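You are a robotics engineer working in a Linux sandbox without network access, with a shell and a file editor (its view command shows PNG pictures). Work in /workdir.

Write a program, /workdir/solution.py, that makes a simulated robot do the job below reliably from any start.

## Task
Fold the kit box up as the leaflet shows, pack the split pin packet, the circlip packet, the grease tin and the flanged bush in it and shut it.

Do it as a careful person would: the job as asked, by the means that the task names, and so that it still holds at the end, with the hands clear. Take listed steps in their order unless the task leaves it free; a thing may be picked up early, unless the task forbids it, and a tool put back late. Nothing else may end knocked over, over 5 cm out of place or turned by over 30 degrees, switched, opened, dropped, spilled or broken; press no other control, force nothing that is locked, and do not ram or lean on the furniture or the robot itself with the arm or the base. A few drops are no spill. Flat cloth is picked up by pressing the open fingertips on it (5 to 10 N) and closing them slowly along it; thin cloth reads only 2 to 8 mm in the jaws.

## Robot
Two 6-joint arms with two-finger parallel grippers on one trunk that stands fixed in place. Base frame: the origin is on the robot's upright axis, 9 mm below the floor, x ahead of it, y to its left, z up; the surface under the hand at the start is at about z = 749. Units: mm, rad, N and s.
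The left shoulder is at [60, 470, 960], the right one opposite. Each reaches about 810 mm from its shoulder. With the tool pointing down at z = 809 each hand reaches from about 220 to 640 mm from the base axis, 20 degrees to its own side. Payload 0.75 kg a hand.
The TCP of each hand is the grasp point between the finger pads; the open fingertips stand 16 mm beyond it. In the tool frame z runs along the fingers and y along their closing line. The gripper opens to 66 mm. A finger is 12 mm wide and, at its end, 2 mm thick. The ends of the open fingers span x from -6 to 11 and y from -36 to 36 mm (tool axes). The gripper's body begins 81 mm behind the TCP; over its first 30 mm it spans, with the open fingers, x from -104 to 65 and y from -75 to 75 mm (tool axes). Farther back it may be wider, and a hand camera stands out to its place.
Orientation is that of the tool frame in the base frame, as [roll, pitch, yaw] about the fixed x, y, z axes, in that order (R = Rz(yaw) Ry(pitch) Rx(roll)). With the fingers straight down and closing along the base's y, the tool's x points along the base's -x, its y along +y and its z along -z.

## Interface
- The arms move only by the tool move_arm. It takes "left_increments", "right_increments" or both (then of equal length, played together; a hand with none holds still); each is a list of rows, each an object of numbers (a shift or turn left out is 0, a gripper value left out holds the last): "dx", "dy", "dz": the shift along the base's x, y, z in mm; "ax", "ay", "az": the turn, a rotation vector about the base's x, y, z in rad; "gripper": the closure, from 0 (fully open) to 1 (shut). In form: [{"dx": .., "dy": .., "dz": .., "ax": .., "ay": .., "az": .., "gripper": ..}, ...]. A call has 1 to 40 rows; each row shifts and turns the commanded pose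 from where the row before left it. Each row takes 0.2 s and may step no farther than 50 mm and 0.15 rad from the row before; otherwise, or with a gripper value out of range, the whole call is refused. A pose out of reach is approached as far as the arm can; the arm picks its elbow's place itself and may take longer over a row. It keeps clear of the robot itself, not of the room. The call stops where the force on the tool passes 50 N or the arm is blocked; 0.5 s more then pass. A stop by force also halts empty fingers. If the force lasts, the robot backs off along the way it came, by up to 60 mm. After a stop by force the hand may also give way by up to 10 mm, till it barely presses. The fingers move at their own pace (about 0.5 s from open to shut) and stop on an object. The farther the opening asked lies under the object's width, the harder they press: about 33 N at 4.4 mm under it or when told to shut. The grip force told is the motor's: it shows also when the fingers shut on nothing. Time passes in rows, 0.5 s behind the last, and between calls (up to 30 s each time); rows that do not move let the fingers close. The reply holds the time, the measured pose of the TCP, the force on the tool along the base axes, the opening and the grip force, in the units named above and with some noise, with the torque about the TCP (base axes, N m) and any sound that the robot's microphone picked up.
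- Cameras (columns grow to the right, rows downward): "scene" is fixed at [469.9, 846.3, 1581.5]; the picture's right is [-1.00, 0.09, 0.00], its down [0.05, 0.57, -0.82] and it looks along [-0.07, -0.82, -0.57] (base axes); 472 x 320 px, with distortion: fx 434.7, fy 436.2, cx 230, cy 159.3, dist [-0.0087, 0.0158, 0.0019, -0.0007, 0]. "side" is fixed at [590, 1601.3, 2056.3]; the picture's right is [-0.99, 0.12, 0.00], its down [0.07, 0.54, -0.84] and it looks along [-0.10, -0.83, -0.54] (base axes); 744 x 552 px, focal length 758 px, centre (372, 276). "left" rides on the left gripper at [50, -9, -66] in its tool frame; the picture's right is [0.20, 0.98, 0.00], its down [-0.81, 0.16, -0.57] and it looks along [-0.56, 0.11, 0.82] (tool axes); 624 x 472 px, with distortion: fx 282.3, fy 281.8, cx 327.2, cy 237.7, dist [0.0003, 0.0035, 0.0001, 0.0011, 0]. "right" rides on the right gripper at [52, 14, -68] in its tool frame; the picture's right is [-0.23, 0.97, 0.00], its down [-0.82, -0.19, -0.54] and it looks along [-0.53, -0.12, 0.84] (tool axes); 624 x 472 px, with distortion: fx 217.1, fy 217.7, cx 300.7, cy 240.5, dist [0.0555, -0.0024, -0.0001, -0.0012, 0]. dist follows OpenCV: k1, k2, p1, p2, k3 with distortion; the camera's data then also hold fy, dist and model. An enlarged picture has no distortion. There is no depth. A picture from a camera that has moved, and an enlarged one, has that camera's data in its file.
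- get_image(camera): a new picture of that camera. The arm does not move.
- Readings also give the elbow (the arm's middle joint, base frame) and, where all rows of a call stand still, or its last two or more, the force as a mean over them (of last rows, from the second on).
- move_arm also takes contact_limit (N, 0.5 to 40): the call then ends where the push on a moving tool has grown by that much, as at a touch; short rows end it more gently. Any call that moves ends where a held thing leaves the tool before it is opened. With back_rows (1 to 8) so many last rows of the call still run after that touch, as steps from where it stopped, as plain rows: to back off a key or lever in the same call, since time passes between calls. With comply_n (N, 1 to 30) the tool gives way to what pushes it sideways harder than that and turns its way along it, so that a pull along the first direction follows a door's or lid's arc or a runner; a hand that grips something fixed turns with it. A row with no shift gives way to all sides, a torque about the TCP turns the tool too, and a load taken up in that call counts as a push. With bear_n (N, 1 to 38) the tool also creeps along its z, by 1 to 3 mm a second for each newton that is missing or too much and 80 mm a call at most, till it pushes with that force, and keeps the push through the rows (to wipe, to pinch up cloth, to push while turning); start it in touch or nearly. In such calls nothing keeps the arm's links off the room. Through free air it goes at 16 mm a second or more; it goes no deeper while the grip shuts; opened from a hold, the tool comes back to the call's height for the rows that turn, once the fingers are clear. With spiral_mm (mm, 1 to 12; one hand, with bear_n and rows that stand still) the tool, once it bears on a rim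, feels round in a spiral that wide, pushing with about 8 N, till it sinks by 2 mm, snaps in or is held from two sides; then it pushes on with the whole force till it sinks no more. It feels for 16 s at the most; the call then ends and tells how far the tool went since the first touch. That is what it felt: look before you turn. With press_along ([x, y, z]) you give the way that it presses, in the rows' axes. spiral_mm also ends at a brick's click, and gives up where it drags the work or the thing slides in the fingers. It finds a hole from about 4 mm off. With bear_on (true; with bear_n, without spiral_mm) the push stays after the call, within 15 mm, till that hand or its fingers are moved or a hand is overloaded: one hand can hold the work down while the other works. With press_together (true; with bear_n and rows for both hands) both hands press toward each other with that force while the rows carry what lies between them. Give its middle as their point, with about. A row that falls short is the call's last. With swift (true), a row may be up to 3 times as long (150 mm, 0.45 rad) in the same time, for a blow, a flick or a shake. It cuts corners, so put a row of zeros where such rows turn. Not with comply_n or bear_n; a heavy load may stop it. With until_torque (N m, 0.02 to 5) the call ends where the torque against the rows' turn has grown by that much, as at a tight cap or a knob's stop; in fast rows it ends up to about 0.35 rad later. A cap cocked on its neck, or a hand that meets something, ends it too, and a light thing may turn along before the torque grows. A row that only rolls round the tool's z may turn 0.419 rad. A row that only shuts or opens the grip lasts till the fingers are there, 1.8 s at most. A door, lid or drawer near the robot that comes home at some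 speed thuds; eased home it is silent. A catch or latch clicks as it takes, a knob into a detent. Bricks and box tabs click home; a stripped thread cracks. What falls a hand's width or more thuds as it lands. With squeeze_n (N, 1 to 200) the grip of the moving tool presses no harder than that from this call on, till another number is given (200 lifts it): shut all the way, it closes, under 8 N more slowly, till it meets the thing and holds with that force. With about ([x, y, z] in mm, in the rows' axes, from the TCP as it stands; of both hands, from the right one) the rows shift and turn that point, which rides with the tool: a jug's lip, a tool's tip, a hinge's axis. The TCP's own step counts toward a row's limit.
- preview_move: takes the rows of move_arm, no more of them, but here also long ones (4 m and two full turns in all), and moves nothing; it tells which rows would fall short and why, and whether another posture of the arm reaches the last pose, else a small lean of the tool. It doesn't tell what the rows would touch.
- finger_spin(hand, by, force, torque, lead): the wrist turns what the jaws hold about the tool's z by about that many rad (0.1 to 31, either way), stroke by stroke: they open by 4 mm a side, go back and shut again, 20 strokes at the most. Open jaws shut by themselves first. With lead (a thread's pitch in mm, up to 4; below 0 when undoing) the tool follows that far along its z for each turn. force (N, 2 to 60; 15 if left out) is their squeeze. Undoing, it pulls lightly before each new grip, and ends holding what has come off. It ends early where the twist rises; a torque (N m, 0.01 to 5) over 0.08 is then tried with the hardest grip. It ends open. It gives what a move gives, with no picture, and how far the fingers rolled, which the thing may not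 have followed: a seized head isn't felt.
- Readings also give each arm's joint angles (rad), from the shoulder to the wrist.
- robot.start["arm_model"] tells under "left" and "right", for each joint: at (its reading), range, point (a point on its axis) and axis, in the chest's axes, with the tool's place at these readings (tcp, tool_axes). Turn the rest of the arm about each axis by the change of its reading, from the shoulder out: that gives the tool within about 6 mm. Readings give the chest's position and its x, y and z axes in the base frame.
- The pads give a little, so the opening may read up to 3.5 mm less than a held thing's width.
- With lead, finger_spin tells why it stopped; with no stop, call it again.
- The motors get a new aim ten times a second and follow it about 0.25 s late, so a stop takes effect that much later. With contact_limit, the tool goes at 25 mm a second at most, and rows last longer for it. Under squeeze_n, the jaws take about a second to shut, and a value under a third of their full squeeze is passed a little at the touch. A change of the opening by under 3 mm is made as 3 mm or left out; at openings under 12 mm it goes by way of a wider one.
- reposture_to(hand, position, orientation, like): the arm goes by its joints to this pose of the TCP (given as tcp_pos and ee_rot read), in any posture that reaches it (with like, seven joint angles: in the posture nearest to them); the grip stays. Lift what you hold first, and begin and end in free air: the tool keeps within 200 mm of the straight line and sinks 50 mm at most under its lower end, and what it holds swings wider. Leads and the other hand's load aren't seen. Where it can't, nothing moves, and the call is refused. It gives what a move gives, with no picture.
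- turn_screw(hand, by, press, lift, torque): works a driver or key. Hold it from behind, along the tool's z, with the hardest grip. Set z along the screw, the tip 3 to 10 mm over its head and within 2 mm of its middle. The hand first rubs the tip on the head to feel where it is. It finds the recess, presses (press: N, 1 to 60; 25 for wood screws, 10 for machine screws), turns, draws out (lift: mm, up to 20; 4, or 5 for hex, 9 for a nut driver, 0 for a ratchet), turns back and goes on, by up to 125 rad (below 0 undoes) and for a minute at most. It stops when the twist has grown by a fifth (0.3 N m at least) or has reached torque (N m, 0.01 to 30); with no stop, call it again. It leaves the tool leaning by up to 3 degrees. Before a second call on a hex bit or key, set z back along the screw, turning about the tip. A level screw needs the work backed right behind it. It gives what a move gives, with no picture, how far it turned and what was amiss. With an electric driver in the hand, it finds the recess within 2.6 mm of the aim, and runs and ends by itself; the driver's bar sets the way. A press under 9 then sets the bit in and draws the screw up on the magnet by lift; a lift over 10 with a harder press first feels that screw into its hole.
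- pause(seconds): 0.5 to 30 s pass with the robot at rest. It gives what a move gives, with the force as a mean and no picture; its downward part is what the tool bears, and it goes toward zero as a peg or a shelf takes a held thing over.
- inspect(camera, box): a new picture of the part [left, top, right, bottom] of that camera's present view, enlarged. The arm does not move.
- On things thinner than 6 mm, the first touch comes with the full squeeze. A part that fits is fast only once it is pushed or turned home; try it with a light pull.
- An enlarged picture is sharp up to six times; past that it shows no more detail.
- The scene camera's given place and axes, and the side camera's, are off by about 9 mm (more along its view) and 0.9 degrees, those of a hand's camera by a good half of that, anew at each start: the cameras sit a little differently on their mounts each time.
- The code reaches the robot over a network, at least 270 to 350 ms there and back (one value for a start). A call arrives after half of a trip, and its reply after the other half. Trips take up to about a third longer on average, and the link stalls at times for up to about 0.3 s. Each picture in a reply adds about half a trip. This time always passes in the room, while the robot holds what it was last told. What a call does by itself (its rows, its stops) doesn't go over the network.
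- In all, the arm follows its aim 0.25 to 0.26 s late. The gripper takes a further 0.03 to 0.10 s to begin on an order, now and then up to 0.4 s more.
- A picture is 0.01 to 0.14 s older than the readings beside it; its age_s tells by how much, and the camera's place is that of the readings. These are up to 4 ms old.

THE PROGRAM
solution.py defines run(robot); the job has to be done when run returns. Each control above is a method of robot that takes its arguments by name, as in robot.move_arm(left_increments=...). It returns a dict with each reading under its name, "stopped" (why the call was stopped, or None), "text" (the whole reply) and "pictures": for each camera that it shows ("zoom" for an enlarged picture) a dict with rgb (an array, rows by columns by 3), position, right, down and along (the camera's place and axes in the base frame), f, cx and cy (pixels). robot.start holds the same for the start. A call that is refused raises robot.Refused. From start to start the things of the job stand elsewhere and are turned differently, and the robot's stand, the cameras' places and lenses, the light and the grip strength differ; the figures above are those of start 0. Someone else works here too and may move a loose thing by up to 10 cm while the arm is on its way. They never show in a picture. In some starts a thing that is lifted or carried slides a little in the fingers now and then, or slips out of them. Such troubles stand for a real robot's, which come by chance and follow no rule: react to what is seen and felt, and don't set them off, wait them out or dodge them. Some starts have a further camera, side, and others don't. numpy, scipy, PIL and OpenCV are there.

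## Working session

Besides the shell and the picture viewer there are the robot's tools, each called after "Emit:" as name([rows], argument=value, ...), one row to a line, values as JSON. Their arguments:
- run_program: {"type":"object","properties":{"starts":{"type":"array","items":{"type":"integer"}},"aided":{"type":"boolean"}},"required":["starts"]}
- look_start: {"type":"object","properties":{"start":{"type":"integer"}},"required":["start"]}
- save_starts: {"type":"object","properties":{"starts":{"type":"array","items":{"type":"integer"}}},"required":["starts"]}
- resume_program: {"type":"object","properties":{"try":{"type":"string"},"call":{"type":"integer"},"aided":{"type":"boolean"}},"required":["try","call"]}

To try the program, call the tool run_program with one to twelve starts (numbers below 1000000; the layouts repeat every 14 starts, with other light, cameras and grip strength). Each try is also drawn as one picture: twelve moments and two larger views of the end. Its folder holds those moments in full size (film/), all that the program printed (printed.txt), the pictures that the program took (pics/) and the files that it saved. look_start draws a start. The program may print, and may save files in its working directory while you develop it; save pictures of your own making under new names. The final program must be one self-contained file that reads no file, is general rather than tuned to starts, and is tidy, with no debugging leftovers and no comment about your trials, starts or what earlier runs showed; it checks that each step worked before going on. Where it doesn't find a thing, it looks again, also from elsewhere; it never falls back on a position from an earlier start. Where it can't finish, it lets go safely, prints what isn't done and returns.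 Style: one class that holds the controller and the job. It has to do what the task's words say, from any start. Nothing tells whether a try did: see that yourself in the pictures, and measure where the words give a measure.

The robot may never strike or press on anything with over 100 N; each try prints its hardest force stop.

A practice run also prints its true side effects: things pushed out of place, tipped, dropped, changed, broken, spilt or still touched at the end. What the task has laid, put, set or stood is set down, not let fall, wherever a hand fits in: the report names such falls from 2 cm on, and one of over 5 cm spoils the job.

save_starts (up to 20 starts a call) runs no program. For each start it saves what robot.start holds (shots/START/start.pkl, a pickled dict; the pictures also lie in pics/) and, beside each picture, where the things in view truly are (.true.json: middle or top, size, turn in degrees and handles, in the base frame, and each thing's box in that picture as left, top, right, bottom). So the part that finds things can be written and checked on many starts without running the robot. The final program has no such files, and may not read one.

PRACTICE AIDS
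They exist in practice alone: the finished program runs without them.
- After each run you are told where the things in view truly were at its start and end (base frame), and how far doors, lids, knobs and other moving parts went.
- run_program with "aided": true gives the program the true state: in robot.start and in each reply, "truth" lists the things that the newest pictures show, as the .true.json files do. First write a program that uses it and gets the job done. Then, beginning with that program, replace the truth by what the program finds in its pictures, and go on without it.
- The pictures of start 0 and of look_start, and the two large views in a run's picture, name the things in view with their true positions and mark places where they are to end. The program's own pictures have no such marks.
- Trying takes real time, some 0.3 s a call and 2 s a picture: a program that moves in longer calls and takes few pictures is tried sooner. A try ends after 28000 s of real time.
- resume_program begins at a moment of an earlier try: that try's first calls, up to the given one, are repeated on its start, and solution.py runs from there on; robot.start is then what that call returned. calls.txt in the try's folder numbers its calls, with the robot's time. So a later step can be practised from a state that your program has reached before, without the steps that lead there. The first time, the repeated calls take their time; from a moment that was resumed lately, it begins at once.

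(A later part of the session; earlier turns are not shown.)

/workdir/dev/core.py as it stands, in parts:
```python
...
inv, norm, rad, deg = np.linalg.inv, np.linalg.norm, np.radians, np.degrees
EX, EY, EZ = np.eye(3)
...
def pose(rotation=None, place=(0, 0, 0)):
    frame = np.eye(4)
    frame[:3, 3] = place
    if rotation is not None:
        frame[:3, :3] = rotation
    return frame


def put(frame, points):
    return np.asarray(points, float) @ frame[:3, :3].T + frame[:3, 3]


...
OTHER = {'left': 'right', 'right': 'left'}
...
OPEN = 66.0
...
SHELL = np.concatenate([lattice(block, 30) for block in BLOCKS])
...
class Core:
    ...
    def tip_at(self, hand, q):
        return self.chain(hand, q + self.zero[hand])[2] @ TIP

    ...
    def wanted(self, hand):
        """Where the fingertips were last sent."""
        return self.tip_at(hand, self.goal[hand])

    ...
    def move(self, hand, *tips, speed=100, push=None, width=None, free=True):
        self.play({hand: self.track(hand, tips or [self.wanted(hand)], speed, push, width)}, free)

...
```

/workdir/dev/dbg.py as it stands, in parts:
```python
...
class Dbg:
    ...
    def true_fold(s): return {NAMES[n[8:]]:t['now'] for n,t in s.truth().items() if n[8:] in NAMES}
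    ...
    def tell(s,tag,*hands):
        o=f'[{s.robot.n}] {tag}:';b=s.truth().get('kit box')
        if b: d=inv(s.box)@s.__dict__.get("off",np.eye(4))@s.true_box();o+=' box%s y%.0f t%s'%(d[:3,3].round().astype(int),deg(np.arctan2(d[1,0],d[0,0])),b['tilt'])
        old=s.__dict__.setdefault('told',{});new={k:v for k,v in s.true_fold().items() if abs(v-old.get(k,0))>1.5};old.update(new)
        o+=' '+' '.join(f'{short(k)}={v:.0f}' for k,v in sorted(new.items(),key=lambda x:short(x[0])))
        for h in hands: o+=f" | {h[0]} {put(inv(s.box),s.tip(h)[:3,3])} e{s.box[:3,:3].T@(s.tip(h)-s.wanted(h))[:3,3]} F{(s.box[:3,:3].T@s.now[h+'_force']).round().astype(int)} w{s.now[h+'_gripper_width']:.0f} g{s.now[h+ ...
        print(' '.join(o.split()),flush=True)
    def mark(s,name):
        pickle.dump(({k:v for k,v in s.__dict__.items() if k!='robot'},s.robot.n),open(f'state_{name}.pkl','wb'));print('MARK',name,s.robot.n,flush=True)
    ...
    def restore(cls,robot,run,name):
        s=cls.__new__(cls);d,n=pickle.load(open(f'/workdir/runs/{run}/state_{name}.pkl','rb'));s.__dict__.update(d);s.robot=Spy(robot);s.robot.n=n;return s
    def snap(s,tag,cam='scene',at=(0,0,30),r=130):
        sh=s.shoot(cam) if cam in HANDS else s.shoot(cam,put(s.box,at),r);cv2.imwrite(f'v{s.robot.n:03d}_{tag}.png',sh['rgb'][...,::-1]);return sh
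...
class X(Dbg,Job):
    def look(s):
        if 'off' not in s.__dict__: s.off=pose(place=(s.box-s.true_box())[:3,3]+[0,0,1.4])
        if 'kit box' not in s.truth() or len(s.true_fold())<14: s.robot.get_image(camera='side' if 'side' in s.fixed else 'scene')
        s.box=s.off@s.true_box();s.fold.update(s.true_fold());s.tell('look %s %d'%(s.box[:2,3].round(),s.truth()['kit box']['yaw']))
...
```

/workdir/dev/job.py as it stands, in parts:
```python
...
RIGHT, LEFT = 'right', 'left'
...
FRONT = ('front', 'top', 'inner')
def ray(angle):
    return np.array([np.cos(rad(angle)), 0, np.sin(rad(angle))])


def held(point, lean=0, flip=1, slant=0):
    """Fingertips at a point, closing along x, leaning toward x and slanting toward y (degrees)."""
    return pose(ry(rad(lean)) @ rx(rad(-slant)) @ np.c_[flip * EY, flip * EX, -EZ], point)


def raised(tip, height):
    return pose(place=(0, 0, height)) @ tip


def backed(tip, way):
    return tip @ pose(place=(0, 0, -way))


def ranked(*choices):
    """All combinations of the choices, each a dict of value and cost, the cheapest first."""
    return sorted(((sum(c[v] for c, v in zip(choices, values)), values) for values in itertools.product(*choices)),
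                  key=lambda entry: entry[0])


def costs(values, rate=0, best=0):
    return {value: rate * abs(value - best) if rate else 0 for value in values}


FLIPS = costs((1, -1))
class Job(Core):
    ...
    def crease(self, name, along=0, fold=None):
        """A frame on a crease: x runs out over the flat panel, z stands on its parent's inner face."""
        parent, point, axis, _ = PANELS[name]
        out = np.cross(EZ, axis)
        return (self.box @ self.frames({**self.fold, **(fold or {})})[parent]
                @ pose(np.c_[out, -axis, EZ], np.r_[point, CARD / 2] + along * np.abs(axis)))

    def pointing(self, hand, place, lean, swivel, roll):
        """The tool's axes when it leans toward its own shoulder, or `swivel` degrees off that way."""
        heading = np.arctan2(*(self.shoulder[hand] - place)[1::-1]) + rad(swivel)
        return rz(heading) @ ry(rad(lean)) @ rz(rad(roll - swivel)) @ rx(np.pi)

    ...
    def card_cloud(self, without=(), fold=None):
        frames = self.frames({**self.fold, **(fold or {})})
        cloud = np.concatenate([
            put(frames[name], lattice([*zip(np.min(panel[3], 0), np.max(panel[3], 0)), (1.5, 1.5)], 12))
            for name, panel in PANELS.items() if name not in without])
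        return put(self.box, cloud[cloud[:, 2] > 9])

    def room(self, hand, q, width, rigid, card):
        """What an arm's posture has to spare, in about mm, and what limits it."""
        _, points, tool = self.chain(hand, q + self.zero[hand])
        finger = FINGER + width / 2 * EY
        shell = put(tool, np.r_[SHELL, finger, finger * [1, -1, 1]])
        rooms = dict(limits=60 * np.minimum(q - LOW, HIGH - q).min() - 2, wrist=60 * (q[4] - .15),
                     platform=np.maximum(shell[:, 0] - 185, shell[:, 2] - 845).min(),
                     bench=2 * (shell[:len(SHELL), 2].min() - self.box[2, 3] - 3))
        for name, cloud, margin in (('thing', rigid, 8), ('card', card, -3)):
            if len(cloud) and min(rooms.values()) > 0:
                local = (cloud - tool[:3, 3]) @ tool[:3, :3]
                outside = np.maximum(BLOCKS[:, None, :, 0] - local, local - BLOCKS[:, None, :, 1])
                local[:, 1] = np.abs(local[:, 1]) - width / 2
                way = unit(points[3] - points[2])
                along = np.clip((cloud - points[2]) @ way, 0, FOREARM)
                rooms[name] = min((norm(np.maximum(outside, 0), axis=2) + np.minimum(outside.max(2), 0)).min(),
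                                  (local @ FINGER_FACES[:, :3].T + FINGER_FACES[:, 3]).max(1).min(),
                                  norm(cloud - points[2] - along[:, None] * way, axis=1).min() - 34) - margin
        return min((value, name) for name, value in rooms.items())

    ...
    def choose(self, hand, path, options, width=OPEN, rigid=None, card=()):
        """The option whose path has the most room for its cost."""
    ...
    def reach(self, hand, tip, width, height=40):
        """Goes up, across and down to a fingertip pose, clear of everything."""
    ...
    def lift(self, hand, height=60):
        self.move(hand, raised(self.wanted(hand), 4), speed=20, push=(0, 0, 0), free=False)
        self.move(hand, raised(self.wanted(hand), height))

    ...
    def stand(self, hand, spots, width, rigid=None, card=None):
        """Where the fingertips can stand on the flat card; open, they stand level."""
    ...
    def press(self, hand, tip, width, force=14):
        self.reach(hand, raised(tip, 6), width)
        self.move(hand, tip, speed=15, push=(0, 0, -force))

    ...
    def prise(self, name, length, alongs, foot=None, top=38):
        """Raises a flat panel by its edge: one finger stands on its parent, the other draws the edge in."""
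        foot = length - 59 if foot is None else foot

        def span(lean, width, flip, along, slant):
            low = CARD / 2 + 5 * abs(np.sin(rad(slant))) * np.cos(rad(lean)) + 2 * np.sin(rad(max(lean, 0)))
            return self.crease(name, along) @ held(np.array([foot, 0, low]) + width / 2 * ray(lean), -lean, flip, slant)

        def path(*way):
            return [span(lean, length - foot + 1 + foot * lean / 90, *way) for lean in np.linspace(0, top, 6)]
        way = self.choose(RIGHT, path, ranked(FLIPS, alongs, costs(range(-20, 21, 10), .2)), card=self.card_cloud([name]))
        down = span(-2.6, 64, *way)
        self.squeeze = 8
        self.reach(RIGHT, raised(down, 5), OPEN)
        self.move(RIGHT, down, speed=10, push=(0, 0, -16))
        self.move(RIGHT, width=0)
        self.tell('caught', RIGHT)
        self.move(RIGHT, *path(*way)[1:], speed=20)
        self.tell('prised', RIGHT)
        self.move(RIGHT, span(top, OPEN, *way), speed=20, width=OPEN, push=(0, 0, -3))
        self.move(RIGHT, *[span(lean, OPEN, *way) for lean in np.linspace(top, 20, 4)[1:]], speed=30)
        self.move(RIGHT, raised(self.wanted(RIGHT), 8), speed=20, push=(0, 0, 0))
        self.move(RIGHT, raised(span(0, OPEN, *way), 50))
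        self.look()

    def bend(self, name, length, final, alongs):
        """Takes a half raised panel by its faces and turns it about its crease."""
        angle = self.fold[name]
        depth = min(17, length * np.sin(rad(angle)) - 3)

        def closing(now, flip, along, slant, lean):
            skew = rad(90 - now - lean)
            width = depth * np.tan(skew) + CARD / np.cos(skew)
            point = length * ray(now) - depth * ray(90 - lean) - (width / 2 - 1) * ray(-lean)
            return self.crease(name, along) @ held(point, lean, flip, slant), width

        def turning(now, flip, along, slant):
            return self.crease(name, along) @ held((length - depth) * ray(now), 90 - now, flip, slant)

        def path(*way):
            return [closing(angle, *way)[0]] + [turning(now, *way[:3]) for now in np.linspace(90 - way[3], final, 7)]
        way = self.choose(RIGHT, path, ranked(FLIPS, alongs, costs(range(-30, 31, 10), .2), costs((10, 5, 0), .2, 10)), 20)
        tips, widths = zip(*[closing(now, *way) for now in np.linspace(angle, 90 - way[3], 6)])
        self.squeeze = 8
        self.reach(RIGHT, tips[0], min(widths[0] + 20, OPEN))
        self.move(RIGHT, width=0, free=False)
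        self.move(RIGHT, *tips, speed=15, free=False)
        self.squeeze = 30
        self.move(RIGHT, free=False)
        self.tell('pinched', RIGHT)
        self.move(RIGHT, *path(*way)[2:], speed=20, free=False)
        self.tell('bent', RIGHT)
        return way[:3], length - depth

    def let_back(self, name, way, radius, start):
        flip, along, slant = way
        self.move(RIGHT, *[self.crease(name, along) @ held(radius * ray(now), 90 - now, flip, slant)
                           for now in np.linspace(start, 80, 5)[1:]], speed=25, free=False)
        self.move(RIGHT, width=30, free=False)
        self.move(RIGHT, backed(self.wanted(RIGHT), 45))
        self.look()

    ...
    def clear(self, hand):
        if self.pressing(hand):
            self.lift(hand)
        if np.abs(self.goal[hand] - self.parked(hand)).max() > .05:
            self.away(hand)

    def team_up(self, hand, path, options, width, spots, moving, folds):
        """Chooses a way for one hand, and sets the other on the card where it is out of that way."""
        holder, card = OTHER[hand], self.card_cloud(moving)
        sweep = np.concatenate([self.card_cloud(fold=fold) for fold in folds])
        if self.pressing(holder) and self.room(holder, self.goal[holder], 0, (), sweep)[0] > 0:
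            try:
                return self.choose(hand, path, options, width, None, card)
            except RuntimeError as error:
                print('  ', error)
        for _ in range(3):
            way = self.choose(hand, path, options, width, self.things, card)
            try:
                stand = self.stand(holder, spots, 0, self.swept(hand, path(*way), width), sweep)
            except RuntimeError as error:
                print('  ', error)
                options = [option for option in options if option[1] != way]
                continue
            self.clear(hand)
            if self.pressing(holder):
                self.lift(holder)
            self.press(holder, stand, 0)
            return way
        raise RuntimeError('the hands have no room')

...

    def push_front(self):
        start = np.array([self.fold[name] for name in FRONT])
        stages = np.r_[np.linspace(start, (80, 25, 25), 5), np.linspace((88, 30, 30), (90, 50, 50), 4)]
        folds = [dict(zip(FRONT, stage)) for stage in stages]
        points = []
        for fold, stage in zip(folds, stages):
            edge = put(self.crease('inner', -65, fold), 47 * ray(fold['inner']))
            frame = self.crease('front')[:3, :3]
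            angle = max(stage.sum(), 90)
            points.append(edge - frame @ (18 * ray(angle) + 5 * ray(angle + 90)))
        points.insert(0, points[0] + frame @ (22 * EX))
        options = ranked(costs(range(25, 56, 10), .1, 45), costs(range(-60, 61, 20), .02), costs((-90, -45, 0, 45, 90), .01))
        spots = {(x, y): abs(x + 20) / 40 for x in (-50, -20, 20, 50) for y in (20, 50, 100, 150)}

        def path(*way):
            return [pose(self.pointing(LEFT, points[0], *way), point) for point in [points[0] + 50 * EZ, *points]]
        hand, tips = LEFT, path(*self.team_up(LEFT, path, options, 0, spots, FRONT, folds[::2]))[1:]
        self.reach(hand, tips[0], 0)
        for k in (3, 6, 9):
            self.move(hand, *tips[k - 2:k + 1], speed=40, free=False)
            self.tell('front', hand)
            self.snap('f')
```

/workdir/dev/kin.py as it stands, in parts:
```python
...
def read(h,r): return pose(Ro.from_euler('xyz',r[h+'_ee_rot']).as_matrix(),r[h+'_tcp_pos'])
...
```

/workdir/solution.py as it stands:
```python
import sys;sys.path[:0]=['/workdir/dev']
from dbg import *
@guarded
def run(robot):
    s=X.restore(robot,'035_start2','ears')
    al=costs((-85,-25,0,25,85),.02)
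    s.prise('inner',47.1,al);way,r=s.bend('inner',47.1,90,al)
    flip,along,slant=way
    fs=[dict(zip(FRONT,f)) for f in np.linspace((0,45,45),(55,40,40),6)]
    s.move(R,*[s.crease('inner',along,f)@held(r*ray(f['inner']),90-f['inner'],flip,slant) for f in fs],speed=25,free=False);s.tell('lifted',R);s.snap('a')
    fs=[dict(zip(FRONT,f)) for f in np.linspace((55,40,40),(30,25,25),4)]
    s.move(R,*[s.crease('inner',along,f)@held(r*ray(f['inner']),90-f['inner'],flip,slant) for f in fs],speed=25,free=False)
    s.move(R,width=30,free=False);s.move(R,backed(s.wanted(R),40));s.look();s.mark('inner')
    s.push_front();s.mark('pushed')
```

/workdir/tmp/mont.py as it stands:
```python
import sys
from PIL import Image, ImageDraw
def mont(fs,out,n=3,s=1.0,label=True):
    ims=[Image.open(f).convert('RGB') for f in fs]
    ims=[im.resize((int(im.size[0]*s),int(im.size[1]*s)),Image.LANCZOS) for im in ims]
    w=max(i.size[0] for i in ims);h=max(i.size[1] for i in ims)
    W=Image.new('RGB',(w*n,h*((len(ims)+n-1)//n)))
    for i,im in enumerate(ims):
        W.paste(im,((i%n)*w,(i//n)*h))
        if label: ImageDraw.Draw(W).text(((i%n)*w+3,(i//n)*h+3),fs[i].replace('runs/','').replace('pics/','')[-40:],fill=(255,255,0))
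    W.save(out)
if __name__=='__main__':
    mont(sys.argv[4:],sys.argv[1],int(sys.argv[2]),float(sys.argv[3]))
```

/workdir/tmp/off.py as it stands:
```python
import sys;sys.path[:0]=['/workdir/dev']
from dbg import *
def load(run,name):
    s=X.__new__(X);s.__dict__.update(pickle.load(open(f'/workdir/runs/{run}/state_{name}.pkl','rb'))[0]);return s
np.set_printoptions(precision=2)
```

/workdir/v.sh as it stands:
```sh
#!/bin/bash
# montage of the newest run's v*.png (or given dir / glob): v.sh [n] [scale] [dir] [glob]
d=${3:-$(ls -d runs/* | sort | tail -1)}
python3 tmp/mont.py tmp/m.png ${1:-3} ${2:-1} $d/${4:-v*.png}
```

```bash
cd /workdir && python3 - <<'E'
s=open('dev/job.py').read()
s=s.replace("bench=2 * (shell[:len(SHELL), 2].min() - self.box[2, 3] - 3))","bench=min(2 * (height[:len(SHELL)].min() - 3), 10 * (height.min() + 4)))")
s=s.replace("        rooms = dict(limits","        height = shell[:, 2] - self.box[2, 3]\n        rooms = dict(limits")
s=s.replace("""        down = span(-2.6, 64, *way)
""","""        width = length - foot + 5
        down = span(-166 / width, width, *way)
""").replace("self.reach(RIGHT, raised(down, 5), OPEN)","self.reach(RIGHT, raised(down, 5), width + 1)")
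s=s.replace("self.move(RIGHT, span(top, OPEN, *way), speed=20, width=OPEN, push=(0, 0, -3))","self.move(RIGHT, span(top, width, *way), speed=20, width=width + 2, push=(0, 0, -3))")
s=s.replace("span(lean, OPEN, *way) for lean in np.linspace(top, 20, 4)","span(lean, width, *way) for lean in np.linspace(top, 20, 4)").replace("raised(span(0, OPEN, *way), 50)","raised(span(0, width, *way), 50)")
s=s.replace("        holder, card = OTHER[hand], self.card_cloud(moving)\n","        holder, card = OTHER[hand], self.card_cloud(moving)\n        stance = OPEN if holder == RIGHT else 0\n")
s=s.replace("self.goal[holder], 0, (), sweep","self.goal[holder], stance, (), sweep").replace("self.stand(holder, spots, 0,","self.stand(holder, spots, stance,").replace("self.press(holder, stand, 0)","self.press(holder, stand, stance)")
open('dev/job.py','w').write(s)
s=open('solution.py').read()
s=s.replace("s.prise('inner',47.1,al);","s.prise('inner',47.1,al,-1,44);assert s.fold['inner']>10;")
open('solution.py','w').write(s)
E
```

```text
(no output)
```

Emit:
resume_program(try="035_start2", call=210, aided=true)

```text
start 2: the program ran to its end; ended at 543 s after 23 calls; force stops 0; side effects: none; picture: runs/037_start2/film.png
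truly, at the start (base frame, mm): kit box middle [290.0, -85.0, 749.0], turned -145.0 degrees; split pin packet middle [535.0, 150.0, 761.0], turned 52.0 degrees; kit box inside top [291.0, -86.0, 751.0], turned -145.0 degrees; circlip packet middle [494.0, 91.0, 761.0], turned -48.0 degrees; grease tin middle [477.0, 223.0, 760.0], turned 92.0 degrees; flanged bush middle [405.0, 114.0, 760.0], turned 146.0 degrees; kit box back wall middle [345.0, -164.0, 749.0], turned to -0.0 degrees (shut 90.0, open 0.0); kit box left side middle [393.0, -12.0, 749.0], turned to 0.0 degrees (shut 90.0, open 0.0); kit box left back ear middle [448.0, -91.0, 749.0], turned to 0.0 degrees (shut 90.0, open 0.0); kit box front wall middle [234.0, -6.0, 749.0], turned to -0.0 degrees (shut 90.0, open 0.0); kit box left front ear middle [337.0, 67.0, 749.0], turned to -0.0 degrees (shut 90.0, open 0.0); kit box wall top middle [218.0, 17.0, 749.0], turned to -0.0 degrees (shut 90.0, open 0.0); kit box lid middle [397.0, -238.0, 749.0], turned to -0.0 degrees (shut 90.0, open 0.0); kit box right side middle [186.0, -157.0, 749.0], turned to 0.0 degrees (shut 90.0, open 0.0); kit box right back ear middle [242.0, -236.0, 749.0], turned to 0.0 degrees (shut 90.0, open 0.0); kit box left lid wing middle [494.0, -174.0, 749.0], turned to 0.0 degrees (shut 90.0, open 0.0)
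truly, at the end (base frame, mm): kit box middle [387.0, -185.0, 749.0], turned -132.0 degrees; split pin packet middle [535.0, 150.0, 761.0], turned 52.0 degrees; kit box inside top [388.0, -186.0, 751.0], turned -132.0 degrees; circlip packet middle [494.0, 91.0, 761.0], turned -48.0 degrees; grease tin middle [477.0, 223.0, 760.0], turned 92.0 degrees; flanged bush middle [405.0, 114.0, 760.0], turned 146.0 degrees; kit box inner wall middle [275.0, -84.0, 755.0], turned to 13.8 degrees (shut 90.0, open 0.0); kit box left front ear middle [384.0, -78.0, 778.0], turned to 78.8 degrees (shut 90.0, open 0.0); kit box wall top middle [295.0, -102.0, 749.0], turned to -0.0 degrees (shut 90.0, open 0.0); kit box front wall middle [316.0, -120.0, 749.0], turned to 0.1 degrees (shut 90.0, open 0.0); kit box right front ear middle [281.0, -192.0, 778.0], turned to 79.4 degrees (shut 90.0, open 0.0); kit box left side middle [457.0, -107.0, 774.0], turned to 81.8 degrees (shut 90.0, open 0.0); kit box right side middle [317.0, -263.0, 774.0], turned to 81.1 degrees (shut 90.0, open 0.0); kit box left back ear middle [494.0, -175.0, 777.0], turned to 80.3 degrees (shut 90.0, open 0.0); kit box right back ear middle [389.0, -292.0, 778.0], turned to 78.9 degrees (shut 90.0, open 0.0); kit box back wall middle [459.0, -249.0, 749.0], turned to -0.0 degrees (shut 90.0, open 0.0)
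truly, parts that move: kit box back wall turns from 90 (shut) to 0 (open) degrees: -0 at the start, -0 to 0.2 on the way, -0 at the end; kit box left side turns from 90 (shut) to 0 (open) degrees: 0 at the start, 0 to 81.9 on the way, 81.8 at the end; kit box left back ear turns from 90 (shut) to 0 (open) degrees: 0 at the start, 0 to 80.5 on the way, 80.3 at the end; kit box front wall turns from 90 (shut) to 0 (open) degrees: -0 at the start, -1 to 0.1 on the way, 0.1 at the end; kit box left front ear turns from 90 (shut) to 0 (open) degrees: -0 at the start, -0 to 79 on the way, 78.8 at the end; kit box wall top turns from 90 (shut) to 0 (open) degrees: -0 at the start, -0.5 to 7.1 on the way, -0 at the end; kit box lid turns from 90 (shut) to 0 (open) degrees: -0 at the start, -0 to -0 on the way, 0 at the end; kit box right side turns from 90 (shut) to 0 (open) degrees: 0 at the start, 0 to 81.1 on the way, 81.1 at the end
  choose r (1, 0, 0) bench 1
[215] caught: box[ 0 -3 0] y-0 t0 | r [ -1. -153.3 0.5] e[-1. -0.1 0.1] F[ 0 1 18] w44 g9
[216] prised: box[-1 -2 -1] y1 t0 front=-0 inner=38 top=7 | r [ -0. -145.3 18.5] e[-0. -0.9 -1.6] F[-1 -3 17] w44 g8
[221] look [ 391. -181.] -132: box[0 0 0] y0 t0 Ls=82 inner=14 top=-0
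  choose r (1, -25, 0, 5)  18
[226] pinched: box[1 2 0] y0 t0 | r [ -25.5 -131.9 38.7] e[-0.5 -0.9 -1.6] F[-5 -1 -2] w0 g4
[227] bent: box[1 2 0] y0 t0 | r [ -25.7 -129. 39.7] e[-0.7 -0.9 -0.7] F[-4 -1 -2] w0 g4
[228] lifted: box[1 2 0] y0 t0 | r [-24.5 -72.1 74.7] e[ 0.5 -0.5 -1.7] F[ 4 -1 0] w0 g4
[233] look [ 392. -183.] -132: box[0 0 0] y0 t0
MARK inner 233
ERROR RuntimeError("the left hand has no room {'limits': 9, 'bench': 77, 'platform': 54}") [('run', 14), ('push_front', 327), ('team_up', 271), ('choose', 111)]
```

```bash
cd /workdir && python3 - <<'E'
s=open('dev/job.py').read()
s=s.replace("""        self.squeeze = 8
        self.reach(RIGHT, tips[0], min(widths[0] + 20, OPEN))
        self.move(RIGHT, width=0, free=False)
        self.move(RIGHT, *tips, speed=15, free=False)
        self.squeeze = 30
        self.move(RIGHT, free=False)
""","""        self.squeeze = 30
        self.reach(RIGHT, tips[0], min(widths[0] + 20, OPEN))
        self.tell('at', RIGHT)
        self.move(RIGHT, width=0, free=False)
        self.tell('shut', RIGHT)
        self.move(RIGHT, *tips[:2], speed=8, free=False)
        self.tell('1', RIGHT)
        self.move(RIGHT, *tips[2:], speed=15, free=False)
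""")
open('dev/job.py','w').write(s)
s=open('solution.py').read()
s=s.replace("assert s.fold['inner']>10;","s.mark('prised');").replace("    flip,along,slant=way","    flip,along,slant=way;assert s.true_fold()['inner']>20")
open('solution.py','w').write(s)
E
```

```text
(no output)
```

Emit:
resume_program(try="035_start2", call=210, aided=true)

```text
start 2: the program ran to its end; ended at 569 s after 36 calls; force stops 0; side effects: kit box roll is still touched; kit box back is still touched; kit box lid is still touched; picture: runs/038_start2/film.png
truly, at the start (base frame, mm): kit box middle [290.0, -85.0, 749.0], turned -145.0 degrees; split pin packet middle [535.0, 150.0, 761.0], turned 52.0 degrees; kit box inside top [291.0, -86.0, 751.0], turned -145.0 degrees; circlip packet middle [494.0, 91.0, 761.0], turned -48.0 degrees; grease tin middle [477.0, 223.0, 760.0], turned 92.0 degrees; flanged bush middle [405.0, 114.0, 760.0], turned 146.0 degrees; kit box back wall middle [345.0, -164.0, 749.0], turned to -0.0 degrees (shut 90.0, open 0.0); kit box left side middle [393.0, -12.0, 749.0], turned to 0.0 degrees (shut 90.0, open 0.0); kit box left back ear middle [448.0, -91.0, 749.0], turned to 0.0 degrees (shut 90.0, open 0.0); kit box front wall middle [234.0, -6.0, 749.0], turned to -0.0 degrees (shut 90.0, open 0.0); kit box left front ear middle [337.0, 67.0, 749.0], turned to -0.0 degrees (shut 90.0, open 0.0); kit box wall top middle [218.0, 17.0, 749.0], turned to -0.0 degrees (shut 90.0, open 0.0); kit box lid middle [397.0, -238.0, 749.0], turned to -0.0 degrees (shut 90.0, open 0.0); kit box right side middle [186.0, -157.0, 749.0], turned to 0.0 degrees (shut 90.0, open 0.0); kit box right back ear middle [242.0, -236.0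, 749.0], turned to 0.0 degrees (shut 90.0, open 0.0); kit box left lid wing middle [494.0, -174.0, 749.0], turned to 0.0 degrees (shut 90.0, open 0.0)
truly, at the end (base frame, mm): kit box middle [397.0, -201.0, 758.0], turned -133.0 degrees; split pin packet middle [535.0, 150.0, 761.0], turned 52.0 degrees; kit box inside top [399.0, -202.0, 759.0], turned -133.0 degrees; circlip packet middle [494.0, 91.0, 761.0], turned -48.0 degrees; grease tin middle [477.0, 223.0, 760.0], turned 92.0 degrees; flanged bush middle [405.0, 114.0, 760.0], turned 146.0 degrees; kit box lid middle [534.0, -328.0, 749.0], turned to 0.0 degrees (shut 90.0, open 0.0); kit box left front ear middle [438.0, -101.0, 790.0], turned to 154.0 degrees (shut 90.0, open 0.0); kit box back wall middle [468.0, -266.0, 749.0], turned to 6.8 degrees (shut 90.0, open 0.0); kit box wall top middle [363.0, -169.0, 813.0], turned to 8.3 degrees (shut 90.0, open 0.0); kit box inner wall middle [382.0, -187.0, 816.0], turned to 54.4 degrees (shut 90.0, open 0.0); kit box front wall middle [354.0, -160.0, 788.0], turned to 110.3 degrees (shut 90.0, open 0.0); kit box left side middle [476.0, -120.0, 780.0], turned to 62.7 degrees (shut 90.0, open 0.0); kit box left back ear middle [514.0, -188.0, 783.0], turned to 80.1 degrees (shut 90.0, open 0.0); kit box left lid wing middle [615.0, -246.0, 750.0], turned to 0.7 degrees (shut 90.0, open 0.0); kit box lid flap middle [597.0, -387.0, 749.0], turned to -0.0 degrees (shut 90.0, open 0.0)
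truly, parts that move: kit box back wall turns from 90 (shut) to 0 (open) degrees: -0 at the start, -0.1 to 11.5 on the way, 6.8 at the end; kit box left side turns from 90 (shut) to 0 (open) degrees: 0 at the start, 0 to 81.9 on the way, 62.7 at the end; kit box left back ear turns from 90 (shut) to 0 (open) degrees: 0 at the start, 0 to 80.5 on the way, 80.1 at the end; kit box front wall turns from 90 (shut) to 0 (open) degrees: -0 at the start, -1 to 110.3 on the way, 110.3 at the end; kit box left front ear turns from 90 (shut) to 0 (open) degrees: -0 at the start, -0 to 154.9 on the way, 154 at the end; kit box wall top turns from 90 (shut) to 0 (open) degrees: -0 at the start, -0.5 to 12.5 on the way, 8.3 at the end; kit box lid turns from 90 (shut) to 0 (open) degrees: -0 at the start, -0.1 to 6.8 on the way, 0 at the end; kit box right side turns from 90 (shut) to 0 (open) degrees: 0 at the start, 0 to 81.1 on the way, 81 at the end
  choose r (1, 0, 0) bench 1
[215] caught: box[ 0 -3 0] y-0 t0 | r [ -0.9 -153.5 0.5] e[-0.9 -0.3 0.1] F[ 0 1 19] w44 g9
[216] prised: box[-1 -2 -1] y1 t0 front=-0 inner=38 top=7 | r [ 0.4 -145.1 18.6] e[ 0.4 -0.7 -1.6] F[-2 -3 16] w44 g8
[221] look [ 392. -181.] -132: box[0 0 0] y0 t0 Ls=82 inner=14 top=-0
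MARK prised 221
  choose r (1, -25, 0, 5)  18
[223] at: box[0 0 0] y0 t0 | r [ -24.3 -157.2 5.5] e[ 0.7 -0.2 0.1] F[1 0 1] w55 g0
[224] shut: box[0 0 0] y0 t0 inner=18 | r [ -26. -159.2 8.5] e[-1. -2.2 3.1] F[ 0 -1 11] w22 g32
[225] 1: box[-1 -1 0] y-1 t0 inner=29 top=6 | r [ -28.6 -159.5 21.1] e[-3.6 1. 5.5] F[0 1 2] w11 g32
[226] pinched: box[-1 -2 0] y-1 t0 inner=67 top=12 | r [ -27.2 -133.8 43.2] e[-2.2 -2.9 3.3] F[-5 -1 1] w2 g31
[227] bent: box[-1 -1 0] y-1 t0 inner=74 | r [ -27.5 -129.9 43. ] e[-2.5 -1.8 2.9] F[-3 -2 1] w2 g32
[228] lifted: box[-1 19 16] y0 t9 back=6 front=10 inner=104 top=11 | r [-25.8 -75.2 76.4] e[-0.8 -3.4 0.3] F[ 4 -3 1] w2 g32
[233] look [ 397. -188.] -133: box[0 0 0] y-0 t0 back=0 front=0 inner=54 top=1
MARK inner 233
  choose l (45, -20, 0) wrist 13
  choose r ((-20, 150), 0, 0, 0)  18
[241] front: box[-1 4 28] y-0 t18 back=11 front=6 inner=59 lid=7 | l [ -59.1 -120.2 67.6] e[ 5.9 -3.2 -0.4] F[ 0 -6 1] w0 g25
[243] front: box[ 5 13 15] y-0 t12 Lfe=91 Ls=78 front=91 inner=54 lid=0 | l [-54.6 -50.7 78.9] e[10.4 -2.7 2.4] F[ 0 -8 2] w0 g25
[245] front: box[ 4 12 9] y-0 t7 Lfe=155 Ls=66 back=7 front=109 top=10 | l [-54.4 -38.2 63.9] e[10.6 -1.5 8.8] F[ -4 -19 10] w0 g25
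MARK pushed 246
```

```bash
cd /workdir && ./v.sh 2 1
```

```text
(no output)
```

View /workdir/tmp/m.png

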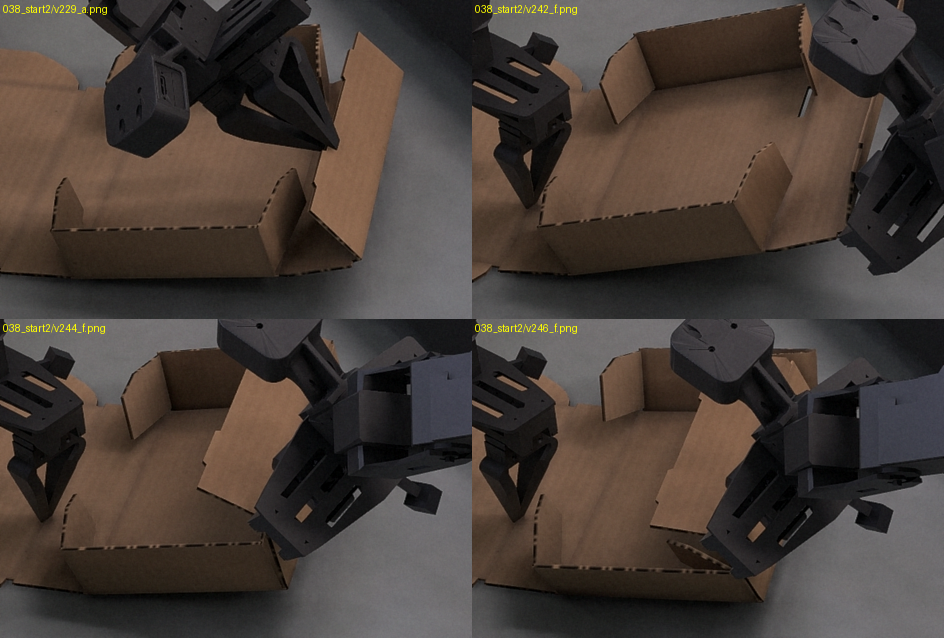

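```bash
cd /workdir
python3 - <<'E'
s=open('dev/job.py').read()
a=s.index("    def push_front(self")
s=s[:a]+'''    def push_front(self):
        start = np.array([self.fold[name] for name in FRONT])
        stages = np.r_[[start - (0, 0, 22)], np.linspace((start[0] + 5, 8, 72), (86, 12, 82), 6), np.linspace((87, 22, 84), (88, 30, 86), 2)]
        folds = [dict(zip(FRONT, stage)) for stage in stages]
        points = [put(self.crease('inner', -60, fold), 28 * ray(fold['inner']) - 5 * ray(fold['inner'] + 90)) for fold in folds]
        points[0] = points[1] - self.box[:3, :3] @ (0, 32, 10)
        options = ranked(costs(range(25, 56, 5), .1, 45), costs(range(-60, 61, 20), .02), costs((-90, -45, 0, 45, 90), .01))
        spots = {(x, y): abs(x + 20) / 40 + y / 5 for x in (-50, -20, 20, 50) for y in (10, 25, 40)}

        def path(*way):
            return [pose(self.pointing(LEFT, points[0], *way), point) for point in [points[0] + 50 * EZ, *points]]
        hand, tips = LEFT, path(*self.team_up(LEFT, path, options, 0, spots, FRONT, folds[::2]))[1:]
        self.reach(hand, tips[0], 0)
        for k in (2, 4, 6, 8):
            self.move(hand, *tips[k - 1:k + 1], speed=30, free=False)
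            self.tell('front', hand)
            self.snap('f')

    def hook(self):
        self.lift(RIGHT)
        self.look()
        start = np.array([self.fold[name] for name in FRONT])
        stages = np.linspace(start, (90, 90, 90), 7)

        def grip(stage, lean, gap, flip, along, slant):
            fold = dict(zip(FRONT, stage))
            frame = self.crease('front', along)
            rear = put(inv(frame) @ self.crease('inner', along, fold), 33 * ray(stage[2]) - 2 * ray(stage[2] + 90))
            width = (49.2 * ray(stage[0]) - rear) @ ray(-lean) + 1.5 + gap
            return frame @ held(rear + width / 2 * ray(-lean), lean, flip, slant), width

        def grips(*way):
            return zip(*[grip(*step, *way) for step in zip(stages, (12, 12, 10, 7, 4, 2, 0), (14, 3, 0, 0, 0, 0, 0))])
        way = self.choose(RIGHT, lambda *way: next(grips(*way)), ranked(FLIPS, costs((35, 55, 75), .05), costs((-20, -10, 0, 10, 20), .2)), 55)
        tips, widths = grips(*way)
        self.squeeze = 200
        self.reach(RIGHT, raised(tips[0], 8), widths[0])
        self.move(RIGHT, *tips[:2], speed=15, width=widths[:2], free=False)
        self.tell('hook', RIGHT)
        self.snap('h')
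        self.move(LEFT, backed(raised(self.wanted(LEFT), 15), 50))
        self.clear(LEFT)
        self.mark('hooked')
        for k in range(2, 7):
            self.move(RIGHT, tips[k], speed=15, width=widths[k], free=False)
            self.snap('h')
            self.tell('hook', RIGHT)
        self.move(RIGHT, width=0, free=False)
        self.tell('hook', RIGHT)
        self.move(RIGHT, push=(0, 0, -15))
        self.tell('hook', RIGHT)
        self.mark('squeezed')
        self.move(RIGHT, width=22, push=(0, 0, 0), free=False)
        self.snap('h')
        self.tell('hook', RIGHT)
'''
for t in ("at","shut","1"): s=s.replace(f"        self.tell('{t}', RIGHT)\n","")
open('dev/job.py','w').write(s)
E
cat > solution.py <<'E'
import sys;sys.path[:0]=['/workdir/dev']
from dbg import *
@guarded
def run(robot):
    s=X.restore(robot,'038_start2','prised')
    way,r=s.bend('inner',47.1,100,costs((-85,-25,0,25,85),.02))
    s.let_back('inner',way,r,100)
    s.mark('inner')
    s.push_front();s.mark('pushed');s.hook()
E
```

```text
(no output)
```

Emit:
resume_program(try="038_start2", call=221, aided=true)

```text
start 2: the program ran to its end; ended at 572 s after 30 calls; force stops 0; side effects: none; picture: runs/039_start2/film.png
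truly, at the start (base frame, mm): kit box middle [290.0, -85.0, 749.0], turned -145.0 degrees; split pin packet middle [535.0, 150.0, 761.0], turned 52.0 degrees; kit box inside top [291.0, -86.0, 751.0], turned -145.0 degrees; circlip packet middle [494.0, 91.0, 761.0], turned -48.0 degrees; grease tin middle [477.0, 223.0, 760.0], turned 92.0 degrees; flanged bush middle [405.0, 114.0, 760.0], turned 146.0 degrees; kit box back wall middle [345.0, -164.0, 749.0], turned to -0.0 degrees (shut 90.0, open 0.0); kit box left side middle [393.0, -12.0, 749.0], turned to 0.0 degrees (shut 90.0, open 0.0); kit box left back ear middle [448.0, -91.0, 749.0], turned to 0.0 degrees (shut 90.0, open 0.0); kit box front wall middle [234.0, -6.0, 749.0], turned to -0.0 degrees (shut 90.0, open 0.0); kit box left front ear middle [337.0, 67.0, 749.0], turned to -0.0 degrees (shut 90.0, open 0.0); kit box wall top middle [218.0, 17.0, 749.0], turned to -0.0 degrees (shut 90.0, open 0.0); kit box lid middle [397.0, -238.0, 749.0], turned to -0.0 degrees (shut 90.0, open 0.0); kit box right side middle [186.0, -157.0, 749.0], turned to 0.0 degrees (shut 90.0, open 0.0); kit box right back ear middle [242.0, -236.0, 749.0], turned to 0.0 degrees (shut 90.0, open 0.0); kit box left lid wing middle [494.0, -174.0, 749.0], turned to 0.0 degrees (shut 90.0, open 0.0)
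truly, at the end (base frame, mm): kit box middle [396.0, -198.0, 749.0], turned -133.0 degrees; split pin packet middle [535.0, 150.0, 761.0], turned 52.0 degrees; kit box inside top [397.0, -199.0, 751.0], turned -133.0 degrees; circlip packet middle [494.0, 91.0, 761.0], turned -48.0 degrees; grease tin middle [477.0, 223.0, 760.0], turned 92.0 degrees; flanged bush middle [405.0, 114.0, 760.0], turned 146.0 degrees; kit box left front ear middle [394.0, -91.0, 778.0], turned to 78.8 degrees (shut 90.0, open 0.0); kit box left side middle [468.0, -121.0, 774.0], turned to 81.8 degrees (shut 90.0, open 0.0); kit box right back ear middle [397.0, -305.0, 778.0], turned to 78.9 degrees (shut 90.0, open 0.0); kit box front wall middle [326.0, -132.0, 749.0], turned to 0.2 degrees (shut 90.0, open 0.0); kit box right side middle [325.0, -275.0, 774.0], turned to 81.1 degrees (shut 90.0, open 0.0); kit box back wall middle [467.0, -263.0, 749.0], turned to 0.0 degrees (shut 90.0, open 0.0); kit box left back ear middle [503.0, -190.0, 777.0], turned to 80.2 degrees (shut 90.0, open 0.0); kit box wall top middle [305.0, -113.0, 749.0], turned to 0.4 degrees (shut 90.0, open 0.0); kit box right front ear middle [290.0, -204.0, 778.0], turned to 79.4 degrees (shut 90.0, open 0.0); kit box inner wall middle [290.0, -99.0, 766.0], turned to 42.6 degrees (shut 90.0, open 0.0)
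truly, parts that move: kit box back wall turns from 90 (shut) to 0 (open) degrees: -0 at the start, -0 to 0.2 on the way, 0 at the end; kit box left side turns from 90 (shut) to 0 (open) degrees: 0 at the start, 0 to 81.9 on the way, 81.8 at the end; kit box left back ear turns from 90 (shut) to 0 (open) degrees: 0 at the start, 0 to 80.5 on the way, 80.2 at the end; kit box front wall turns from 90 (shut) to 0 (open) degrees: -0 at the start, -1 to 1.7 on the way, 0.2 at the end; kit box left front ear turns from 90 (shut) to 0 (open) degrees: -0 at the start, -0 to 79 on the way, 78.8 at the end; kit box wall top turns from 90 (shut) to 0 (open) degrees: -0 at the start, -0.8 to 12.5 on the way, 0.4 at the end; kit box lid turns from 90 (shut) to 0 (open) degrees: -0 at the start, -0 to -0 on the way, 0 at the end; kit box right side turns from 90 (shut) to 0 (open) degrees: 0 at the start, 0 to 81.1 on the way, 81.1 at the end
  choose r (1, -25, 0, 5)  18
[226] pinched: box[ 0 -1 0] y-1 t0 inner=67 top=12 | r [ -26.9 -133.9 42.4] e[-1.9 -2.9 2.5] F[-3 -1 2] w2 g32
[227] bent: box[-1 -2 0] y-1 t0 inner=85 | r [ -27.1 -122.3 42.4] e[-2.1 -1. 2.8] F[-3 0 1] w2 g33
[231] look [ 398. -188.] -133: box[0 0 0] y-0 t0 inner=43 top=1
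MARK inner 231
  choose l (45, -20, 0) card 13
  choose r ((20, 25), 0, -60, 0) card 13
[241] front: box[ 2 11 0] y-0 t0 front=2 inner=66 | l [ -58.3 -117.6 59.5] e[1.7 3.4 7.8] F[ 0 -1 0] w0 g25
[243] front: box[ 2 11 0] y-0 t0 inner=43 | l [-60.7 -82.3 67.4] e[-0.7 2.1 -1.2] F[-1 -3 1] w0 g25
[245] front: box[ 2 11 0] y-0 t0 | l [-61.4 -44. 61. ] e[-1.4 1.9 -1.6] F[-1 -4 2] w0 g25
[247] front: box[ 2 11 0] y-0 t0 | l [-60.8 -39.7 49.2] e[-0.8 2.6 -0.8] F[ 0 -3 2] w0 g25
MARK pushed 248
[251] look [ 401. -196.] -133: box[0 0 0] y-0 t0
ERROR RuntimeError("the right hand has no room {'thing': 10, 'platform': 17, 'limits': 3}") [('run', 9), ('hook', 343), ('choose', 111)]
```

```bash
cd /workdir && cat > tmp/a.py <<'E'
from off import *
s=load('039_start2','pushed')
f=open('runs/039_start2/lag.pkl','rb')
while 1:
    try:r=pickle.load(f)
    except EOFError:break
    if 232<=r['n']<=247: print(r['n'],r['h'][0],put(inv(s.box),s.tip_at(r['h'],r['q'])[:3,3]).round(1),r['q'],(r['e']*1e3).round(0),r['d'].round(1),r['t'].round(1)[:3])
print(s.lag[L],s.lag[R])
E
python3 tmp/a.py; python3 tmp/mont.py tmp/m.png 2 .8 runs/039_start2/v24[24]*.png
```

```text
232 r [18.9 24.9 70. ] [ 0.63  0.43  1.75 -0.01  0.97  1.12] [  9.  12.  -5. -20.  -0.  15.] [-1. -1.  1.  1. -1.  1.] [ 0.1 -0.1 -1. ]
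233 r [21.  24.2  8.8] [ 0.63  0.56  1.79 -0.01  0.82  1.12] [  9. -14.  -5. -21.   1.  19.] [-1.  1.  1.  1. -1.  1.] [-0.1 -0.5 -0.7]
234 r [19.9 24.5  8.9] [ 0.62  0.56  1.78 -0.01  0.83  1.12] [  7. -12.   7. -15.  -3.  19.] [-1.  1. -1.  1.  1. -1.] [0.3 0.1 0.9]
235 r [19.2 25.5  2.9] [ 0.62  0.57  1.78 -0.01  0.81  1.12] [  7. -29. -10. -18.   1.  24.] [-1.   1.  -0.2  1.  -1.  -1. ] [ 0.3 -6.8 -2.9]
236 l [ -59.6 -167.8   69.1] [-0.96  0.56  1.77 -1.4   0.4   1.36] [  6. -12.   5. -11.  16.  15.] [-1.  1. -1. -1. -1.  1.] [ 0.  -0.4  0.5]
237 l [ -59.5 -164.7   32.8] [-0.96  0.66  1.76 -1.66  0.38  1.65] [  5. -17.   6.  15.   9.  -9.] [-1.   1.  -1.  -1.   0.2  1. ] [ 0.3 -4.4  1.1]
238 l [ -58.8 -169.6   23.7] [-0.96  0.67  1.77 -1.68  0.38  1.66] [  2. -14.  -2.  -1.  10.   4.] [-1.  1.  1. -1. -1.  1.] [ 0.3 -2.7  1.3]
239 l [ -58.8 -170.    22.6] [-0.96  0.67  1.77 -1.66  0.38  1.64] [  2.   2.   4.  16.  11. -14.] [-1. -0. -1.  1. -1. -1.] [-0.1 -0.9  2.6]
240 l [ -59.1 -166.4   26.5] [-0.96  0.67  1.76 -1.67  0.37  1.65] [ 1. 14.  4. 11.  5. -9.] [-1. -1. -1. -1. -1.  1.] [ 0.1 -1.2  1.5]
241 l [ -58.3 -117.6   59.5] [-0.94  0.7   1.55 -1.22  0.42  1.18] [ -0.   7.  -2. -16.   3.  11.] [ 1. -1. -1.  1.  1. -1.] [ 0.  -0.1  0.3]
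243 l [-60.7 -82.3  67.4] [-0.93  0.78  1.35 -0.96  0.48  0.9 ] [  0. -10.   3. -21. -13.  12.] [ 1.  1. -1.  1.  1. -1.] [-0.2  0.1  0.8]
245 l [-61.4 -44.   61. ] [-0.91  0.92  1.1  -0.81  0.57  0.74] [  2. -12.   8. -28. -17.  18.] [ 1.  1. -1.  1.  1. -1.] [-0.5 -0.6  0.5]
247 l [-60.8 -39.7  49.2] [-0.91  0.96  1.06 -0.81  0.57  0.75] [  2.  -9.  -4. -13.   0.   7.] [ 1.  1. -1. -1. -1.  1.] [-0.3 -0.6  0.2]
[  2.57  -0.06   6.55 -12.43  -8.09  -0.94   2.62   1.88  -1.25   1.18   3.49   4.81   2.56   3.49   2.25   1.25  -2.49  -5.7    3.23  -3.09  12.85   4.13] [  0.33   1.13   9.15   6.    -2.18   0.11   2.59   1.77 -10.89   1.84   3.06   7.63   4.16   4.     3.21   1.28   1.82  -9.37  12.46  -0.53 -17.6    1.51]
```

View /workdir/tmp/m.png

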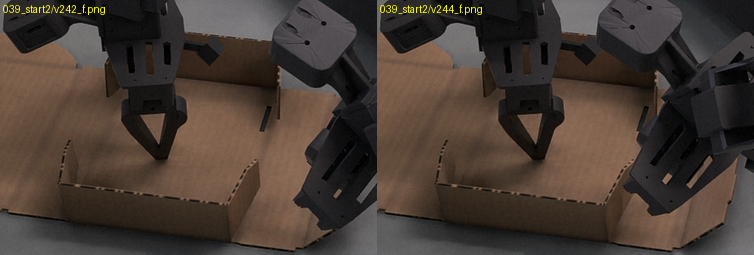

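```bash
cd /workdir && python3 - <<'E'
s=open('dev/job.py').read()
a=s.index("        stages = np.r_[[start - (0, 0, 22)]");b=s.index("        options = ranked(costs(range(25, 56, 5)")
s=s[:a]+'''        stages = np.array([start, start + (8, 5, 20), (30, 8, 72), (45, 8, 75), (60, 9, 77), (74, 10, 80), (86, 14, 82), (88, 30, 86)])
        folds = [dict(zip(FRONT, stage)) for stage in stages]
        axes, points = self.crease('front')[:3, :3], []
        for fold, stage in zip(folds, stages):
            angle = max(stage.sum(), 65)
            points.append(put(self.crease('inner', -80, fold), 47 * ray(fold['inner'])) - axes @ (24 * ray(angle) + 6 * ray(angle + 90)))
        points.insert(0, points[0] + axes @ (28 * EX))
'''+s[b:]
s=s.replace("self.press(holder, stand, stance)","self.press(holder, stand, stance, 30 if stance else 14)")
open('dev/job.py','w').write(s)
E
cat > solution.py <<'E'
import sys;sys.path[:0]=['/workdir/dev']
from dbg import *
@guarded
def run(robot):
    s=X.restore(robot,'039_start2','inner')
    s.push_front();s.mark('pushed');s.hook()
E
```

```text
(no output)
```

Emit:
resume_program(try="039_start2", call=231, aided=true)

```text
start 2: the program ran to its end; ended at 571 s after 18 calls; force stops 0; side effects: none; picture: runs/040_start2/film.png
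truly, at the start (base frame, mm): kit box middle [290.0, -85.0, 749.0], turned -145.0 degrees; split pin packet middle [535.0, 150.0, 761.0], turned 52.0 degrees; kit box inside top [291.0, -86.0, 751.0], turned -145.0 degrees; circlip packet middle [494.0, 91.0, 761.0], turned -48.0 degrees; grease tin middle [477.0, 223.0, 760.0], turned 92.0 degrees; flanged bush middle [405.0, 114.0, 760.0], turned 146.0 degrees; kit box back wall middle [345.0, -164.0, 749.0], turned to -0.0 degrees (shut 90.0, open 0.0); kit box left side middle [393.0, -12.0, 749.0], turned to 0.0 degrees (shut 90.0, open 0.0); kit box left back ear middle [448.0, -91.0, 749.0], turned to 0.0 degrees (shut 90.0, open 0.0); kit box front wall middle [234.0, -6.0, 749.0], turned to -0.0 degrees (shut 90.0, open 0.0); kit box left front ear middle [337.0, 67.0, 749.0], turned to -0.0 degrees (shut 90.0, open 0.0); kit box wall top middle [218.0, 17.0, 749.0], turned to -0.0 degrees (shut 90.0, open 0.0); kit box lid middle [397.0, -238.0, 749.0], turned to -0.0 degrees (shut 90.0, open 0.0); kit box right side middle [186.0, -157.0, 749.0], turned to 0.0 degrees (shut 90.0, open 0.0); kit box right back ear middle [242.0, -236.0, 749.0], turned to 0.0 degrees (shut 90.0, open 0.0); kit box left lid wing middle [494.0, -174.0, 749.0], turned to 0.0 degrees (shut 90.0, open 0.0)
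truly, at the end (base frame, mm): kit box middle [393.0, -190.0, 749.0], turned -133.0 degrees; split pin packet middle [535.0, 150.0, 761.0], turned 52.0 degrees; kit box inside top [394.0, -191.0, 751.0], turned -133.0 degrees; circlip packet middle [494.0, 91.0, 761.0], turned -48.0 degrees; grease tin middle [477.0, 223.0, 760.0], turned 92.0 degrees; flanged bush middle [405.0, 114.0, 760.0], turned 146.0 degrees; kit box left front ear middle [390.0, -83.0, 778.0], turned to 78.8 degrees (shut 90.0, open 0.0); kit box left side middle [464.0, -112.0, 774.0], turned to 81.8 degrees (shut 90.0, open 0.0); kit box right back ear middle [394.0, -297.0, 778.0], turned to 78.9 degrees (shut 90.0, open 0.0); kit box right side middle [322.0, -267.0, 774.0], turned to 81.1 degrees (shut 90.0, open 0.0); kit box back wall middle [464.0, -255.0, 749.0], turned to -0.0 degrees (shut 90.0, open 0.0); kit box left back ear middle [499.0, -181.0, 777.0], turned to 80.3 degrees (shut 90.0, open 0.0); kit box front wall middle [322.0, -125.0, 749.0], turned to 0.1 degrees (shut 90.0, open 0.0); kit box right front ear middle [287.0, -197.0, 778.0], turned to 79.4 degrees (shut 90.0, open 0.0); kit box wall top middle [301.0, -106.0, 749.0], turned to -0.3 degrees (shut 90.0, open 0.0); kit box inner wall middle [286.0, -92.0, 766.0], turned to 44.2 degrees (shut 90.0, open 0.0)
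truly, parts that move: kit box back wall turns from 90 (shut) to 0 (open) degrees: -0 at the start, -0 to 0.2 on the way, -0 at the end; kit box left side turns from 90 (shut) to 0 (open) degrees: 0 at the start, 0 to 81.8 on the way, 81.8 at the end; kit box left back ear turns from 90 (shut) to 0 (open) degrees: 0 at the start, 0 to 80.4 on the way, 80.3 at the end; kit box front wall turns from 90 (shut) to 0 (open) degrees: -0 at the start, -0.1 to 8.8 on the way, 0.1 at the end; kit box left front ear turns from 90 (shut) to 0 (open) degrees: -0 at the start, -0 to 78.9 on the way, 78.8 at the end; kit box wall top turns from 90 (shut) to 0 (open) degrees: -0 at the start, -0.5 to 12.5 on the way, -0.3 at the end; kit box lid turns from 90 (shut) to 0 (open) degrees: -0 at the start, -0 to -0 on the way, -0 at the end; kit box right side turns from 90 (shut) to 0 (open) degrees: 0 at the start, 0 to 81.1 on the way, 81.1 at the end
  choose l (45, -20, 0) card 13
  choose r ((20, 25), 0, -60, 0) card 13
[239] front: box[0 0 0] y-0 t0 front=9 inner=63 top=5 | l [ -80.7 -139.5 28.2] e[-0.7 -1.9 -3.8] F[ 0 -1 -4] w0 g24
[241] front: box[0 0 0] y-0 t0 front=0 inner=44 top=-0 | l [ -80.1 -100.3 64.2] e[-0.1 0.8 0.5] F[ 0 -3 1] w0 g25
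[243] front: box[0 0 0] y-0 t0 | l [-79.7 -64.5 69.1] e[0.3 0.8 1.2] F[ 0 -3 1] w0 g24
[245] front: box[0 0 0] y-0 t0 | l [-79.8 -44.5 54.7] e[0.2 2. 1.7] F[ 0 -4 2] w0 g24
MARK pushed 246
[249] look [ 398. -188.] -133: box[0 0 0] y-0 t0
ERROR RuntimeError("the right hand has no room {'thing': 8, 'limits': 4, 'platform': 18}") [('run', 6), ('hook', 346), ('choose', 111)]
```

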